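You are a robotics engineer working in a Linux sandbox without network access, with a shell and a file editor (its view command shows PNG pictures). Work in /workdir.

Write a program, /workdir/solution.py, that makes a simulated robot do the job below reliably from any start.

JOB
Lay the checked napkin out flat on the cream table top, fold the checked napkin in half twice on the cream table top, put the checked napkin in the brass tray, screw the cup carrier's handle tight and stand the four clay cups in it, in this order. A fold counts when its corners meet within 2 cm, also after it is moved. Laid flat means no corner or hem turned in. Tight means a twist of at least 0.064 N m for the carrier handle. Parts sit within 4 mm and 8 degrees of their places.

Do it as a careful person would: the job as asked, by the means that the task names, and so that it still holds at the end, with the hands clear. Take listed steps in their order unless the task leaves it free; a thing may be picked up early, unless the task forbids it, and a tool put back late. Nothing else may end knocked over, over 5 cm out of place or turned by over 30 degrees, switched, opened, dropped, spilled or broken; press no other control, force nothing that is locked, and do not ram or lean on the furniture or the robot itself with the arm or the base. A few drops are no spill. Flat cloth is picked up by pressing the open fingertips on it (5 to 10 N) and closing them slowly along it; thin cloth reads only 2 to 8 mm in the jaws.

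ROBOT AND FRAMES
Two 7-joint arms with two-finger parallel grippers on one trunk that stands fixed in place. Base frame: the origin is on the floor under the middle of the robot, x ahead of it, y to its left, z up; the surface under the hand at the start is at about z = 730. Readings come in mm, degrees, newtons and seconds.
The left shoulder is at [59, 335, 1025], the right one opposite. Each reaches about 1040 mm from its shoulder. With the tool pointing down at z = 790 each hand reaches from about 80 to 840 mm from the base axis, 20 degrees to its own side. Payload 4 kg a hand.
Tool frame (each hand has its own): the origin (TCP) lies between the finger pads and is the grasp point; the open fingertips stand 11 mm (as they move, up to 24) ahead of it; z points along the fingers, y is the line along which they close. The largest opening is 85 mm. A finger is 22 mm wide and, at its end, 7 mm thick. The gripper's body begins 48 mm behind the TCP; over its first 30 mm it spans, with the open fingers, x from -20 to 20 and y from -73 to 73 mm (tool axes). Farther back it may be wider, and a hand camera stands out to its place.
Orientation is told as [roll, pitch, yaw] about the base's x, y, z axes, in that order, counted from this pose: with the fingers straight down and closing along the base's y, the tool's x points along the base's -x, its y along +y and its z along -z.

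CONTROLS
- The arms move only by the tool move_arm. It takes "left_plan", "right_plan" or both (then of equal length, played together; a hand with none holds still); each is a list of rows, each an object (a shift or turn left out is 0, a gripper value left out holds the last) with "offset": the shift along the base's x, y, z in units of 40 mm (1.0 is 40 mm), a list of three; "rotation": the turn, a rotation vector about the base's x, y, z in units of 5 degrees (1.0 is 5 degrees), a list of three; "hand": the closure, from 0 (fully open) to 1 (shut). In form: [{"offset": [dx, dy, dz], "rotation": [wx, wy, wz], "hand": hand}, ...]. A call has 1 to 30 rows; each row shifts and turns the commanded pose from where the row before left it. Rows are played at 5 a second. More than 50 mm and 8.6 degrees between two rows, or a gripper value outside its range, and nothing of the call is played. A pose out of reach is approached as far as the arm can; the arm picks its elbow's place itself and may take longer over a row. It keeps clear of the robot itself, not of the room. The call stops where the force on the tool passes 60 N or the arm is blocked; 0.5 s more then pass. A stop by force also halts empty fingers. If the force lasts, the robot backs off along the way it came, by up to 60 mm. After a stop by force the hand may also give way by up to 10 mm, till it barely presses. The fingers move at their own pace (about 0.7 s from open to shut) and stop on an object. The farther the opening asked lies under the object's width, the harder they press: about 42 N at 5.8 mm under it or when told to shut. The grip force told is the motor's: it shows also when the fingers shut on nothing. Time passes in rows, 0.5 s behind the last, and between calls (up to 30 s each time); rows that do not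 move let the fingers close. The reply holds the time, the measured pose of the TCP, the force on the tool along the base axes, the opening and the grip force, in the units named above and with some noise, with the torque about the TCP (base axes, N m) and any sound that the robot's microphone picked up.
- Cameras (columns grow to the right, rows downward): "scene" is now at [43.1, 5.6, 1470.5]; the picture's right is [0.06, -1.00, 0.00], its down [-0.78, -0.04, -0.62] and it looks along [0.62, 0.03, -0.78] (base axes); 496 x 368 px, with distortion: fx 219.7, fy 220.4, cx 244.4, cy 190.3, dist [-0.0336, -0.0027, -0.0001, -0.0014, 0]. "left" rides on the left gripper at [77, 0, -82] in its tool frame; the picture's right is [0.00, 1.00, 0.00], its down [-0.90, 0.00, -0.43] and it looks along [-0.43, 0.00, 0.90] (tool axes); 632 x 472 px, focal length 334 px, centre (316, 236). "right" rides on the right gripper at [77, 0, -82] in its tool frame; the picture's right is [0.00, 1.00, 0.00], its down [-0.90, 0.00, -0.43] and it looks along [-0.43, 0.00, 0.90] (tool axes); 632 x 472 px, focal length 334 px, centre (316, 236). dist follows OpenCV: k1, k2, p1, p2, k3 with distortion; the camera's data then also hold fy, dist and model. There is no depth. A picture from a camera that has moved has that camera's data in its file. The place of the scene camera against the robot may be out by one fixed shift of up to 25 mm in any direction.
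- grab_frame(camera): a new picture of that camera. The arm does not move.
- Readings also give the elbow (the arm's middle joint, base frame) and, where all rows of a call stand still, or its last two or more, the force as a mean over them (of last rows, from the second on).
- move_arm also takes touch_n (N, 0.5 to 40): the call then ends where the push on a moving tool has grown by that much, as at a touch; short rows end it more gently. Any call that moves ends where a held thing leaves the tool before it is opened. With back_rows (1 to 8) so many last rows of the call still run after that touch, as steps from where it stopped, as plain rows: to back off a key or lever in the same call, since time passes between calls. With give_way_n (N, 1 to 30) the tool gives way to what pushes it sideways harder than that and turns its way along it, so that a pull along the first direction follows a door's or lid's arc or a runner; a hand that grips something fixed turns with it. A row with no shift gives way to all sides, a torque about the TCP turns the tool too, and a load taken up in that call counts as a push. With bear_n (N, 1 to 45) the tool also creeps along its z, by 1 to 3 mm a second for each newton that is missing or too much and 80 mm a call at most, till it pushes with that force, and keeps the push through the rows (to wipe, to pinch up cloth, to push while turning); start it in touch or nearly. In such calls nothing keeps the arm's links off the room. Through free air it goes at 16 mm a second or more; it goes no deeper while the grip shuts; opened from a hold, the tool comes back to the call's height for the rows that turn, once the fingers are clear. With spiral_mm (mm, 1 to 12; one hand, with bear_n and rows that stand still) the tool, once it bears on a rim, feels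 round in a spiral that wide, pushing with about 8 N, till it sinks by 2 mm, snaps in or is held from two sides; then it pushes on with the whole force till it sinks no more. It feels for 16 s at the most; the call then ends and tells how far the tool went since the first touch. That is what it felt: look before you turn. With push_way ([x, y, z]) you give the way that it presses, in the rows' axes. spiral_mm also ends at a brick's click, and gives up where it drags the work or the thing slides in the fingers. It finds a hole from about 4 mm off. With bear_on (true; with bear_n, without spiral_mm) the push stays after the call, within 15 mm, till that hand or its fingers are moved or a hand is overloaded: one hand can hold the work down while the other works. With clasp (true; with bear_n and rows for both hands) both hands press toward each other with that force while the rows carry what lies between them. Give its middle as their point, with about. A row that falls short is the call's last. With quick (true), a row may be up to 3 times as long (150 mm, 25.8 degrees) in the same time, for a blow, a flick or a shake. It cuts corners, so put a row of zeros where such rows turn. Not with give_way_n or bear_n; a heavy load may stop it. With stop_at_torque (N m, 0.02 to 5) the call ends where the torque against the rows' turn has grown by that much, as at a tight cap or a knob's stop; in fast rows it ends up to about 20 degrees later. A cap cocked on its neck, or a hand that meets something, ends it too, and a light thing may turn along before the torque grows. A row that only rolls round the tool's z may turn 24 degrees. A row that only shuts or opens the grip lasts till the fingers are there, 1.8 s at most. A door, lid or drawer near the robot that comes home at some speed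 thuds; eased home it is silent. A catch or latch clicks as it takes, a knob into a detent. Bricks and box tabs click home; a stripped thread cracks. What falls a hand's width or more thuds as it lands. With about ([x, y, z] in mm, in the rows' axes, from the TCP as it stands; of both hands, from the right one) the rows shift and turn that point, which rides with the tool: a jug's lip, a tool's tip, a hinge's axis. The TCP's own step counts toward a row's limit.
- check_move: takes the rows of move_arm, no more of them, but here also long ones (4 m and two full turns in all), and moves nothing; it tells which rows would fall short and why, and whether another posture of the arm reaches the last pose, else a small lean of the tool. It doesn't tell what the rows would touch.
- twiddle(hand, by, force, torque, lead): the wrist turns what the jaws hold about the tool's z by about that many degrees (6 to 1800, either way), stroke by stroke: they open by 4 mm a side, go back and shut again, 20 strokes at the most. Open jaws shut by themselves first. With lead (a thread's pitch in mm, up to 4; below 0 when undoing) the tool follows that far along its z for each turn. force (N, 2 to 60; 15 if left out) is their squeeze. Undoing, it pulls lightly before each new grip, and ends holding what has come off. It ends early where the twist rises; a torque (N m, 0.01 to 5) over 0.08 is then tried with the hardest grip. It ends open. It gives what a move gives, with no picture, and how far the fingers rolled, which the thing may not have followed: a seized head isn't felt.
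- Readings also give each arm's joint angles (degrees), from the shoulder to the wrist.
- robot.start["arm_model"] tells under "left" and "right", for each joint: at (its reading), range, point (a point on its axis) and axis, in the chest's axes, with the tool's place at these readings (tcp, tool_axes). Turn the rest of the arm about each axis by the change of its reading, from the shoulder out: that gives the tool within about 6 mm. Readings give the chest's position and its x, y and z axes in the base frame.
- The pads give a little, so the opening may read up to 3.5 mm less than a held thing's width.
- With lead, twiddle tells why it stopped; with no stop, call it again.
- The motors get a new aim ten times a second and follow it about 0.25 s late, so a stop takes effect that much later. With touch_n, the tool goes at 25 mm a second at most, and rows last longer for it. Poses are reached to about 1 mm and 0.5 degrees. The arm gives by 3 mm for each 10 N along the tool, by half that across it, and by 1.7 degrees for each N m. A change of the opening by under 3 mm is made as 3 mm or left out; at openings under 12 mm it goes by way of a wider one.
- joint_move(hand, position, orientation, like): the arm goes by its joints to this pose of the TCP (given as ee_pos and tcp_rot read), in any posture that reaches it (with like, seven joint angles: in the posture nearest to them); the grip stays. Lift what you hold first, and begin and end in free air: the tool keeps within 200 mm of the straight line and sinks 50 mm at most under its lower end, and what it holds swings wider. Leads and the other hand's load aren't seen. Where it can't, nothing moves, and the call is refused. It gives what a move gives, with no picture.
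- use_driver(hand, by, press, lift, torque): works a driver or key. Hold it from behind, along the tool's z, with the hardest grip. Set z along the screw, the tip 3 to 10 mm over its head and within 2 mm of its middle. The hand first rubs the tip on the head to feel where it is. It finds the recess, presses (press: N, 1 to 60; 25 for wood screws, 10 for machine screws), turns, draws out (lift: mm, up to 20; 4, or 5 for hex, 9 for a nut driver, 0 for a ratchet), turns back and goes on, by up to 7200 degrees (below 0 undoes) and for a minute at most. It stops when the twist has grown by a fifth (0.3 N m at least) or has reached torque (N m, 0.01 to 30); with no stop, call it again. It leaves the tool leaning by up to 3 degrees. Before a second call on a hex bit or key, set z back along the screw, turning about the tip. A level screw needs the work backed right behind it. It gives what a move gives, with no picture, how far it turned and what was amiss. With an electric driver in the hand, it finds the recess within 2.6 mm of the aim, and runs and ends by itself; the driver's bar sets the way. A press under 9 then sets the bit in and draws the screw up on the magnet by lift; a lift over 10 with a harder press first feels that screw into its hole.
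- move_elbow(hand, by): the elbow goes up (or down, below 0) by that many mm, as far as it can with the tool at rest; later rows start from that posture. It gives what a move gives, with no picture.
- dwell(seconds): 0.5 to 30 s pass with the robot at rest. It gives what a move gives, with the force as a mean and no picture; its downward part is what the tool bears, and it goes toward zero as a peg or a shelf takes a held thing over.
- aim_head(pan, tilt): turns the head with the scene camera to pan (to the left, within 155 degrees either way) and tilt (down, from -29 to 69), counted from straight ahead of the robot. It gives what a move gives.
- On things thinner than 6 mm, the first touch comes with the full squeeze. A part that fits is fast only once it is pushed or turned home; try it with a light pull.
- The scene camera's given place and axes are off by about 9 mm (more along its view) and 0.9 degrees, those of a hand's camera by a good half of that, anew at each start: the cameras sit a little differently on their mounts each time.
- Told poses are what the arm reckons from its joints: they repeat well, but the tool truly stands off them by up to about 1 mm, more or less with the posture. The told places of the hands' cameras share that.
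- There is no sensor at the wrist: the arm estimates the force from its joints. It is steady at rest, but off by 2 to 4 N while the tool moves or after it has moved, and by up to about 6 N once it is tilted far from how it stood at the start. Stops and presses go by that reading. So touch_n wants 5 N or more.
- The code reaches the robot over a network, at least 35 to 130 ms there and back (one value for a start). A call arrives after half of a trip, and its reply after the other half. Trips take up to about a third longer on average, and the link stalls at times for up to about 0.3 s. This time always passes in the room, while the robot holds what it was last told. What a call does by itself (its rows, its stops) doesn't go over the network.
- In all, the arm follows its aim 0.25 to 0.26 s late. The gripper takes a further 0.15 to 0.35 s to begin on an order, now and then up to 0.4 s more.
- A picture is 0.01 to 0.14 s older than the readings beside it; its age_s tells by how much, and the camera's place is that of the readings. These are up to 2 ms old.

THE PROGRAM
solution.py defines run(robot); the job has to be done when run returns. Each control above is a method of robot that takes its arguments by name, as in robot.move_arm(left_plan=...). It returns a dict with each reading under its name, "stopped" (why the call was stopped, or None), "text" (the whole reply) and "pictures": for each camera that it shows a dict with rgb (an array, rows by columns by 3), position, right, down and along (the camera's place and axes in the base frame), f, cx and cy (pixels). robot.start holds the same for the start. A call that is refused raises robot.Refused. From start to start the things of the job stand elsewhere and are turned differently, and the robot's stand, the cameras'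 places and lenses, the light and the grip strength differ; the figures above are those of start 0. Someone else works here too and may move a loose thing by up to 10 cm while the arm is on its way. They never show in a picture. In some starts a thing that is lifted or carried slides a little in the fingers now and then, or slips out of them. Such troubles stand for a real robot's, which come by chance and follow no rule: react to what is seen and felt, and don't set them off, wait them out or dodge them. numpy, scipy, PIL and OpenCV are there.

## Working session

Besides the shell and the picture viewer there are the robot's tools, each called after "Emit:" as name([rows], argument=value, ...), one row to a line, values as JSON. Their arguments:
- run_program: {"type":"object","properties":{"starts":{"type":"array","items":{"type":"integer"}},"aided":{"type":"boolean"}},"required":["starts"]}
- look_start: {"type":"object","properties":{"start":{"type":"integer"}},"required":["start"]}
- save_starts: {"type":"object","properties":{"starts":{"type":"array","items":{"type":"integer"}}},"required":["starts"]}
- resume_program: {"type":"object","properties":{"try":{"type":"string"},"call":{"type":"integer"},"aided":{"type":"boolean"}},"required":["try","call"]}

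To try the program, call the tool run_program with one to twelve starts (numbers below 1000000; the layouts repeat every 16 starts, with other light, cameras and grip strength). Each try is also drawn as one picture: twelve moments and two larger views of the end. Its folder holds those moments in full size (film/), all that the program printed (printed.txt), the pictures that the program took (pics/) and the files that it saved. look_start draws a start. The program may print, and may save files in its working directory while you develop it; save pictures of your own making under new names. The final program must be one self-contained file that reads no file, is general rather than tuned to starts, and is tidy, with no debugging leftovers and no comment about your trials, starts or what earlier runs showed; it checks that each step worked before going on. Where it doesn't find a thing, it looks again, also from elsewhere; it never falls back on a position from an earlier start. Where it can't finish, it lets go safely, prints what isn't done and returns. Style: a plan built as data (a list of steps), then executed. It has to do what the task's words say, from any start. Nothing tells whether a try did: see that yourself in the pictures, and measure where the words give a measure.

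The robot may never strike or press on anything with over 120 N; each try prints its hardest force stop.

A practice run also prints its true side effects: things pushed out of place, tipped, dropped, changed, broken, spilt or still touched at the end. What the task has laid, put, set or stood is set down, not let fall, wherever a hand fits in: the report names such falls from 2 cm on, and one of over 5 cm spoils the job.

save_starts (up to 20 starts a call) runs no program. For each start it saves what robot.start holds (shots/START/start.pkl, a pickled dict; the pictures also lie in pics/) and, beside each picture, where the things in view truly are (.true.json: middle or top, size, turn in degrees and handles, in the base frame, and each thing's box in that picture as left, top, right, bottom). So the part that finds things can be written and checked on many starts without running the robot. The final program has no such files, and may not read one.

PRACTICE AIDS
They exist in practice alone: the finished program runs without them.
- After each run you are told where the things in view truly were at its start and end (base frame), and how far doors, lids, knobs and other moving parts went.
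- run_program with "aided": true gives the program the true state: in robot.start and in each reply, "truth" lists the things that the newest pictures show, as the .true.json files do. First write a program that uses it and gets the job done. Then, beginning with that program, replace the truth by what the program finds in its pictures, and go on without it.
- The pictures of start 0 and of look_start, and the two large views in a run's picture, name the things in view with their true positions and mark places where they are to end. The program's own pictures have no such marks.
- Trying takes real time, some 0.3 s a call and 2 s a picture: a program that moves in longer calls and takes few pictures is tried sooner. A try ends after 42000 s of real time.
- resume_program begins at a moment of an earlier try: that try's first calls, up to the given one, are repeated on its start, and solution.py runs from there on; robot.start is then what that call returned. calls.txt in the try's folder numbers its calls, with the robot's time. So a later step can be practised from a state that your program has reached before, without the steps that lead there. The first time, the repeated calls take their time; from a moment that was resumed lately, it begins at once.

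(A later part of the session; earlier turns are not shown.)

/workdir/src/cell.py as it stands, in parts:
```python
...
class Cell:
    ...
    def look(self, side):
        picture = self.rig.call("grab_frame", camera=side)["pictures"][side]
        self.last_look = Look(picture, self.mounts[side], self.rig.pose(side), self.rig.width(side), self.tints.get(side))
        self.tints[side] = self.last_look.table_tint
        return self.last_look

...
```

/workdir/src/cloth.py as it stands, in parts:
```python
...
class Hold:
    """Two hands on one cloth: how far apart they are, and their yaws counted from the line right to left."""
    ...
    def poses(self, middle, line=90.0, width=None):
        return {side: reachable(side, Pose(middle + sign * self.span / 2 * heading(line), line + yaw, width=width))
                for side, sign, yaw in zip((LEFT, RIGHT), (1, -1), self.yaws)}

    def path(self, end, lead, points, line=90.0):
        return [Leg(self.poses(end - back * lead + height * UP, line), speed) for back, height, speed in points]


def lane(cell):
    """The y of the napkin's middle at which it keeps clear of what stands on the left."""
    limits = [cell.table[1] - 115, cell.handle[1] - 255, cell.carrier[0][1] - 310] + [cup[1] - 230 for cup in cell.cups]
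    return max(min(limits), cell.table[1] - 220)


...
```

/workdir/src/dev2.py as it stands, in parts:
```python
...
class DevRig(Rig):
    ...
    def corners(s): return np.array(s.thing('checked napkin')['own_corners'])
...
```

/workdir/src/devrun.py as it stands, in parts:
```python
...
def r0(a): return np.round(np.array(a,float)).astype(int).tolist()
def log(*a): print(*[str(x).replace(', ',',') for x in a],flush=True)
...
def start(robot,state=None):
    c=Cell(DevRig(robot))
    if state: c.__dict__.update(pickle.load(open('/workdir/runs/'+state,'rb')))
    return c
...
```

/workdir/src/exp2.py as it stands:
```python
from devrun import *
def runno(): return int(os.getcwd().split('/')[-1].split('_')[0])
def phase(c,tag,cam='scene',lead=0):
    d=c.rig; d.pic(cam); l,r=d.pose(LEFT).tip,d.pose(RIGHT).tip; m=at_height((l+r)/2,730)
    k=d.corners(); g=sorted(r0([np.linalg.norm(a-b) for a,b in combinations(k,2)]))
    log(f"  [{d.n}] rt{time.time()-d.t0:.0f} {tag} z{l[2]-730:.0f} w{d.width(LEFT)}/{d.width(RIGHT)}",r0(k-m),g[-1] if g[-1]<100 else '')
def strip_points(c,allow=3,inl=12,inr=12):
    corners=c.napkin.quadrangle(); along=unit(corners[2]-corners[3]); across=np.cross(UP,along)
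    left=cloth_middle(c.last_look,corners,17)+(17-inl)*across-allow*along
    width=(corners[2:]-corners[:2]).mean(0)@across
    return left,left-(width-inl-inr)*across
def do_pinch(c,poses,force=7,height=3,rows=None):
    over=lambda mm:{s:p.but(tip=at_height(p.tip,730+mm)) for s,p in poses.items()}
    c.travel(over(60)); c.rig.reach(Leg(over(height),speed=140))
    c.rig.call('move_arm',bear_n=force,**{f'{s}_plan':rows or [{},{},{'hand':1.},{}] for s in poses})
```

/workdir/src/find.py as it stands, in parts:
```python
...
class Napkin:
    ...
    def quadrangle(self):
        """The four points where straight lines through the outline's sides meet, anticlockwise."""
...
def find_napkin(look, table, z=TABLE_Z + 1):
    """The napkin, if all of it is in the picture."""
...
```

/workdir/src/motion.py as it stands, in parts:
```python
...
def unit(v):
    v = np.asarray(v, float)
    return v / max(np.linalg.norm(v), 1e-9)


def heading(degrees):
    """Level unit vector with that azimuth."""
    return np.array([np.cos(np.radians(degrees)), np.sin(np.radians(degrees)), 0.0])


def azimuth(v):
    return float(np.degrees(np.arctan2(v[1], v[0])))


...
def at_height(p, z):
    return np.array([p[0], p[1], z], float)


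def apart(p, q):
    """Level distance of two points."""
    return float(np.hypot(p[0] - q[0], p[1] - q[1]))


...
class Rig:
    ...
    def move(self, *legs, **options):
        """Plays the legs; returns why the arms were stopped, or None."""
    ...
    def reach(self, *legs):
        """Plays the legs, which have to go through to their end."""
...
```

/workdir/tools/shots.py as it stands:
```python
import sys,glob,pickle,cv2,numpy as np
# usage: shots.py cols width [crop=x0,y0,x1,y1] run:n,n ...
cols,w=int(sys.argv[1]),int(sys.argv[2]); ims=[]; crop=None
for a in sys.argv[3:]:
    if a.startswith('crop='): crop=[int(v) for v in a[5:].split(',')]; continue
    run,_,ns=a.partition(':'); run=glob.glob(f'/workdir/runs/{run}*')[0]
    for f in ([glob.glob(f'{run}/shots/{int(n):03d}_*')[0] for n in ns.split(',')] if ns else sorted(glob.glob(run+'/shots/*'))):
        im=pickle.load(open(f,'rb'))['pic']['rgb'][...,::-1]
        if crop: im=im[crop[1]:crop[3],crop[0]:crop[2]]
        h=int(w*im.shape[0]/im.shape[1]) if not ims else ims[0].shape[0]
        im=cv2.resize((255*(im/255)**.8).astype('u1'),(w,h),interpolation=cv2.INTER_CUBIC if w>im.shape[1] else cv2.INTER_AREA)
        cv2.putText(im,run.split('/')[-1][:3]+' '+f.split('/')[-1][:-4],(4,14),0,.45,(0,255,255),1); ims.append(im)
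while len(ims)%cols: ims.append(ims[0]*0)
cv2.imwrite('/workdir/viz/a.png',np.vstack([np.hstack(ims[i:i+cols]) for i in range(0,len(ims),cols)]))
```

View /workdir/viz/a.png

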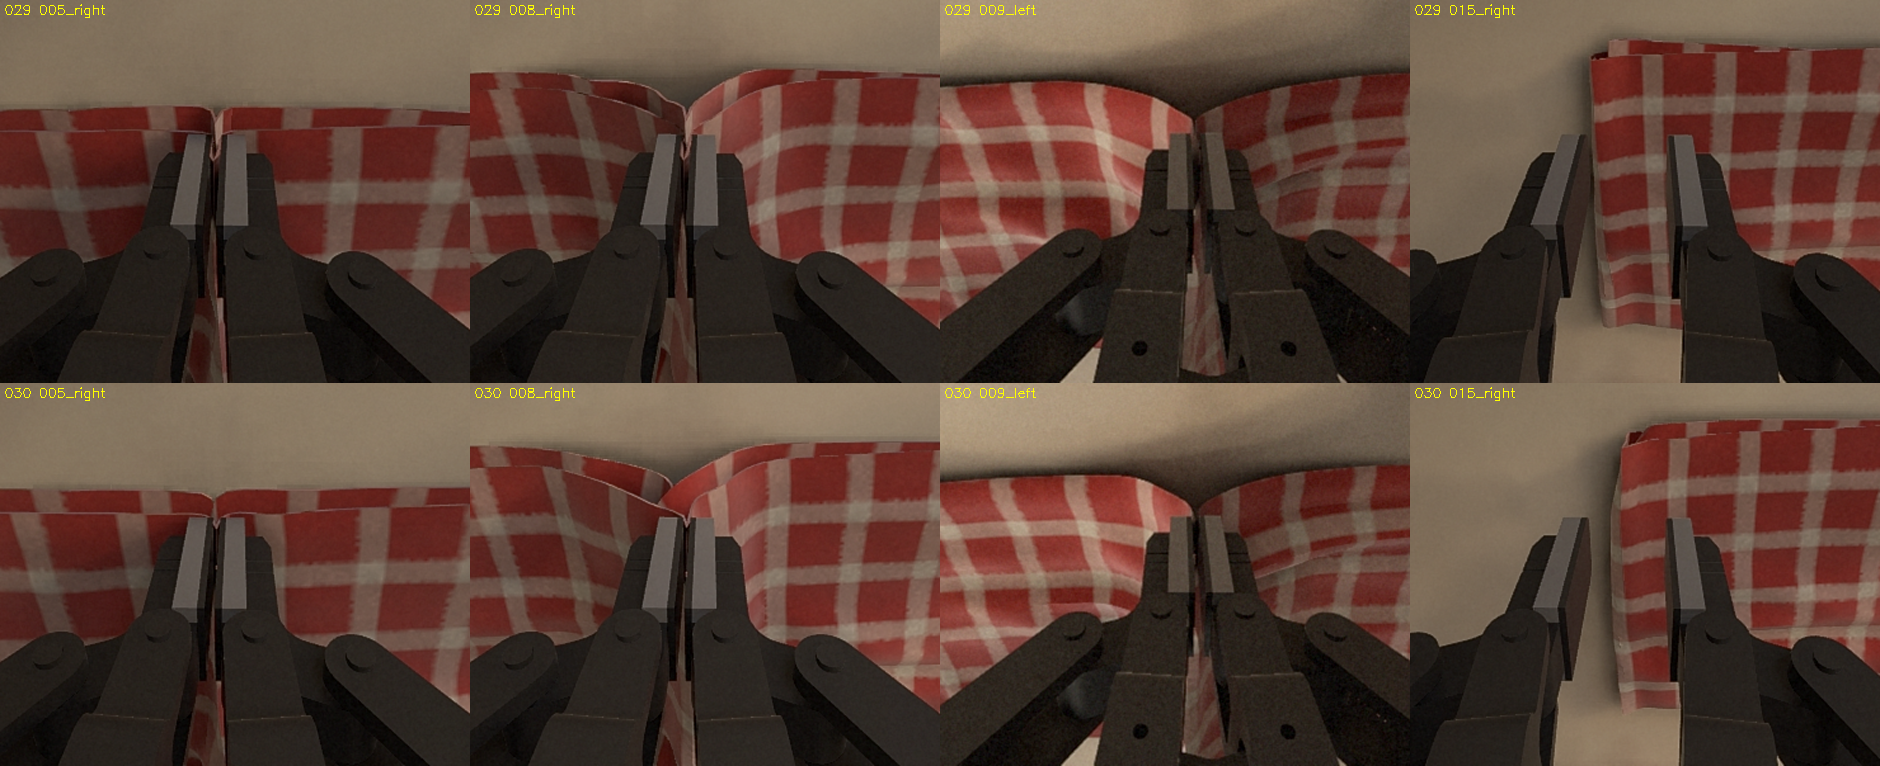

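```bash
cd /workdir; tail -2 runs/030_start5/calls.txt; cat > solution.py <<'E'
import sys; sys.path.insert(0,'/workdir/src')
from exp2 import *
V=[dict(op=36,ins=5,lean=6),dict(op=26,ins=17,lean=0),dict(op=30,ins=4,lean=16)]
def run(robot):
    c=start(robot,'028_start5/states/057.pkl'); d=c.rig; v=V[(runno()-32)%len(V)]; log(v)
    _,right,left,_=find_napkin(c.look(RIGHT),c.table,734).quadrangle(); across=unit(left-right); inside=v['ins']*np.cross(UP,across)
    left,right=left-13*across+inside,right+15*across+inside
    hold=Hold(apart(left,right),(180,0)); line=azimuth(left-right); mid=(left+right)/2
    log('  before',r0(d.corners()-mid))
    do_pinch(c,{s:p.but(lean=v['lean']*np.cross(UP,across)) for s,p in hold.poses(mid,line,v['op']).items()},7,6); d.pic(RIGHT); phase(c,'pinched')
    d.move(Leg(hold.poses(at_height(mid-[20,0,0],780),line),speed=200)); d.pic(RIGHT); d.pic(LEFT)
    end=at_height([c.table[0]-60,lane(c)+70],730); lead=heading(0); hang,drag,nudge=160,70,18
    d.reach(Leg(hold.poses(at_height(mid-[80,0,0],890),line),speed=200),*hold.path(end,lead,[(hang+drag,hang+30,240)])); phase(c,'hang')
    d.reach(*hold.path(end,lead,[(hang+drag,hang,100),(.75*hang,.72*hang,200),(45,30,200),(0,8,110)]))
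    d.reach(Leg(hold.poses(end+8*UP,90,22),rows=2),Leg(hold.poses(end+8*UP),rows=2),Leg(hold.poses(end+60*UP))); phase(c,'released',RIGHT)
E
```

```text
73 167.9 s move_arm
74 168.0 s grab_frame
```

Emit:
resume_program(try="030_start5", call=74, aided=true)

```text
start 5: the program ran to its end; ended at 187 s after 14 calls; force stops 0; side effects: none; picture: runs/032_start5/film.png
truly, at the start (base frame, mm): checked napkin middle [591.0, 26.0, 743.0], its own corners [[674.0, 103.0, 731.0], [572.0, 64.0, 730.0], [510.0, -72.0, 731.0], [663.0, 1.0, 731.0]], 19% lying open; cream table top top [670.0, 10.0, 730.0], turned -90.0 degrees; tea tray top [553.0, -305.0, 734.0], turned -97.0 degrees; cup carrier middle [472.0, 278.0, 753.0], turned -4.0 degrees; clay tea cup middle [576.0, 436.0, 762.0], turned -90.0 degrees; clay tea cup middle [611.0, 355.0, 762.0], turned -97.0 degrees; clay tea cup middle [716.0, 370.0, 762.0], turned 75.0 degrees; clay tea cup middle [613.0, 161.0, 762.0], turned 115.0 degrees; carrier handle middle [733.0, 250.0, 793.0], turned -86.0 degrees; brass tray middle [553.0, -305.0, 741.0], turned -97.0 degrees; carrier leaflet middle [872.0, 225.0, 863.0], turned -90.0 degrees
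truly, at the end (base frame, mm): checked napkin middle [542.0, -43.0, 734.0], its own corners [[461.0, -121.0, 732.0], [468.0, -130.0, 734.0], [470.0, -138.0, 733.0], [480.0, -139.0, 736.0]], 26% lying open; cream table top top [670.0, 10.0, 730.0], turned -90.0 degrees; tea tray top [853.0, -336.0, 734.0], turned -90.0 degrees; cup carrier middle [472.0, 278.0, 753.0], turned -4.0 degrees; clay tea cup middle [576.0, 436.0, 762.0], turned -90.0 degrees; clay tea cup middle [611.0, 355.0, 762.0], turned -97.0 degrees; clay tea cup middle [716.0, 370.0, 762.0], turned 75.0 degrees; clay tea cup middle [613.0, 161.0, 762.0], turned 115.0 degrees; carrier handle middle [733.0, 250.0, 793.0], turned -86.0 degrees; carrier leaflet middle [872.0, 225.0, 863.0], turned -90.0 degrees; brass tray middle [853.0, -336.0, 741.0], turned -90.0 degrees
{'op': 36,'ins': 5,'lean': 6}
  before [[-160,-79,1],[-162,-82,4],[-162,-87,4],[-152,-90,7]]
  [6] rt111 pinched z3 w2.4/3.1 [[-151,-87,1],[-146,-95,5],[-144,-100,4],[-133,-102,7]] 24
  [11] rt283 hang z190 w2.1/2.8 [[3,-84,31],[-5,-96,42],[-6,-104,48],[-13,-105,59]] 38
  [14] rt428 released z60 w22.0/22.0 [[-148,-89,2],[-141,-98,4],[-139,-106,3],[-129,-107,6]] 26
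```

Emit:
resume_program(try="030_start5", call=74, aided=true)

```text
start 5: the program ran to its end; ended at 189 s after 14 calls; force stops 0; side effects: none; picture: runs/033_start5/film.png
truly, at the start (base frame, mm): checked napkin middle [591.0, 26.0, 743.0], its own corners [[674.0, 103.0, 731.0], [572.0, 64.0, 730.0], [510.0, -72.0, 731.0], [663.0, 1.0, 731.0]], 19% lying open; cream table top top [670.0, 10.0, 730.0], turned -90.0 degrees; tea tray top [553.0, -305.0, 734.0], turned -97.0 degrees; cup carrier middle [472.0, 278.0, 753.0], turned -4.0 degrees; clay tea cup middle [576.0, 436.0, 762.0], turned -90.0 degrees; clay tea cup middle [611.0, 355.0, 762.0], turned -97.0 degrees; clay tea cup middle [716.0, 370.0, 762.0], turned 75.0 degrees; clay tea cup middle [613.0, 161.0, 762.0], turned 115.0 degrees; carrier handle middle [733.0, 250.0, 793.0], turned -86.0 degrees; brass tray middle [553.0, -305.0, 741.0], turned -97.0 degrees; carrier leaflet middle [872.0, 225.0, 863.0], turned -90.0 degrees
truly, at the end (base frame, mm): checked napkin middle [544.0, -35.0, 734.0], its own corners [[456.0, -114.0, 733.0], [459.0, -116.0, 738.0], [466.0, -120.0, 734.0], [478.0, -122.0, 737.0]], 25% lying open; cream table top top [670.0, 10.0, 730.0], turned -90.0 degrees; tea tray top [853.0, -336.0, 734.0], turned -90.0 degrees; cup carrier middle [472.0, 278.0, 753.0], turned -4.0 degrees; clay tea cup middle [576.0, 436.0, 762.0], turned -90.0 degrees; clay tea cup middle [611.0, 355.0, 762.0], turned -97.0 degrees; clay tea cup middle [716.0, 370.0, 762.0], turned 75.0 degrees; clay tea cup middle [613.0, 161.0, 762.0], turned 115.0 degrees; carrier handle middle [733.0, 250.0, 793.0], turned -86.0 degrees; carrier leaflet middle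 [872.0, 225.0, 863.0], turned -90.0 degrees; brass tray middle [853.0, -336.0, 741.0], turned -90.0 degrees
{'op': 26,'ins': 17,'lean': 0}
  before [[-148,-80,1],[-150,-83,4],[-150,-88,4],[-140,-91,7]]
  [6] rt176 pinched z3 w3.1/5.6 [[-145,-80,1],[-146,-82,6],[-144,-86,5],[-133,-89,7]] 16
  [11] rt244 hang z190 w2.8/3.1 [[4,-83,29],[-3,-85,35],[-4,-88,46],[-9,-90,59]] 33
  [14] rt323 released z60 w21.7/22.0 [[-153,-82,3],[-150,-84,8],[-143,-88,4],[-131,-90,7]] 24
```

Emit:
resume_program(try="030_start5", call=74, aided=true)

```text
start 5: the program ran to its end; ended at 186 s after 14 calls; force stops 0; side effects: none; picture: runs/034_start5/film.png
truly, at the start (base frame, mm): checked napkin middle [591.0, 26.0, 743.0], its own corners [[674.0, 103.0, 731.0], [572.0, 64.0, 730.0], [510.0, -72.0, 731.0], [663.0, 1.0, 731.0]], 19% lying open; cream table top top [670.0, 10.0, 730.0], turned -90.0 degrees; tea tray top [553.0, -305.0, 734.0], turned -97.0 degrees; cup carrier middle [472.0, 278.0, 753.0], turned -4.0 degrees; clay tea cup middle [576.0, 436.0, 762.0], turned -90.0 degrees; clay tea cup middle [611.0, 355.0, 762.0], turned -97.0 degrees; clay tea cup middle [716.0, 370.0, 762.0], turned 75.0 degrees; clay tea cup middle [613.0, 161.0, 762.0], turned 115.0 degrees; carrier handle middle [733.0, 250.0, 793.0], turned -86.0 degrees; brass tray middle [553.0, -305.0, 741.0], turned -97.0 degrees; carrier leaflet middle [872.0, 225.0, 863.0], turned -90.0 degrees
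truly, at the end (base frame, mm): checked napkin middle [538.0, -39.0, 734.0], its own corners [[458.0, -119.0, 731.0], [460.0, -124.0, 735.0], [459.0, -129.0, 735.0], [471.0, -131.0, 738.0]], 26% lying open; cream table top top [670.0, 10.0, 730.0], turned -90.0 degrees; tea tray top [853.0, -336.0, 734.0], turned -90.0 degrees; cup carrier middle [472.0, 278.0, 753.0], turned -4.0 degrees; clay tea cup middle [576.0, 436.0, 762.0], turned -90.0 degrees; clay tea cup middle [611.0, 355.0, 762.0], turned -97.0 degrees; clay tea cup middle [716.0, 370.0, 762.0], turned 75.0 degrees; clay tea cup middle [613.0, 161.0, 762.0], turned 115.0 degrees; carrier handle middle [733.0, 250.0, 793.0], turned -86.0 degrees; carrier leaflet middle [872.0, 225.0, 863.0], turned -90.0 degrees; brass tray middle [853.0, -336.0, 741.0], turned -90.0 degrees
{'op': 30,'ins': 4,'lean': 16}
  before [[-161,-79,1],[-163,-82,4],[-163,-87,4],[-153,-90,7]]
  [6] rt51 pinched z3 w2.1/3.1 [[-158,-82,1],[-156,-86,6],[-155,-91,5],[-143,-94,7]] 20
  [11] rt134 hang z190 w2.1/2.4 [[7,-85,29],[1,-93,35],[-11,-97,37],[-16,-99,49]] 34
  [14] rt200 released z60 w22.0/22.4 [[-150,-87,1],[-148,-92,5],[-149,-97,5],[-137,-99,8]] 19
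```

```bash
cd /workdir; python3 tools/shots.py 4 420 crop=130,170,500,472 032:5,8,9,14 033:5,8,9,14 034:5,8,9,14
```

```text
(no output)
```

View /workdir/viz/a.png

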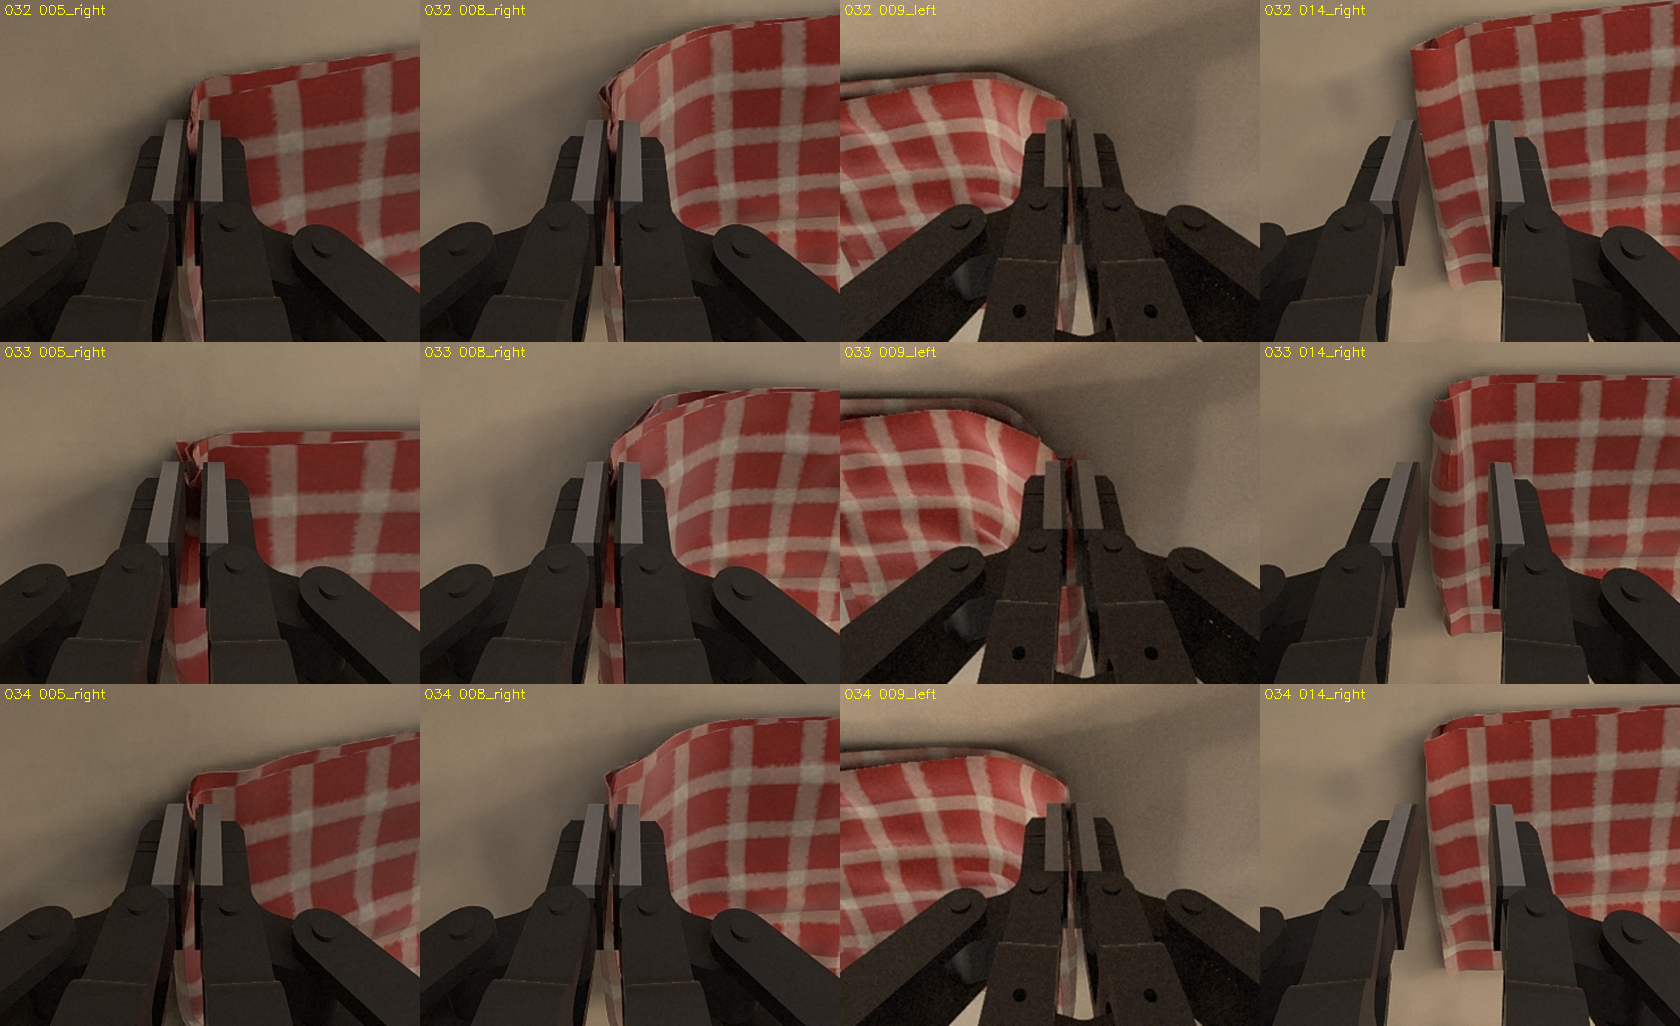

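```bash
cd /workdir; wc -l src/*.py tools/*.py
```

```text
  136 src/cell.py
  239 src/cloth.py
   76 src/dev.py
   35 src/dev2.py
   43 src/devrun.py
   17 src/exp.py
   15 src/exp2.py
  357 src/find.py
  244 src/motion.py
  113 src/sight.py
   20 tools/bundles.py
   17 tools/data.py
   27 tools/fitfinger.py
   40 tools/fitfinger2.py
   30 tools/kin.py
   24 tools/nap_end.py
   23 tools/nap_sheet.py
   11 tools/naps.py
   30 tools/napview.py
   21 tools/rect.py
   13 tools/sheet.py
   14 tools/shots.py
    3 tools/stack.py
   19 tools/testfind.py
    9 tools/truth_summary.py
 1576 total
```

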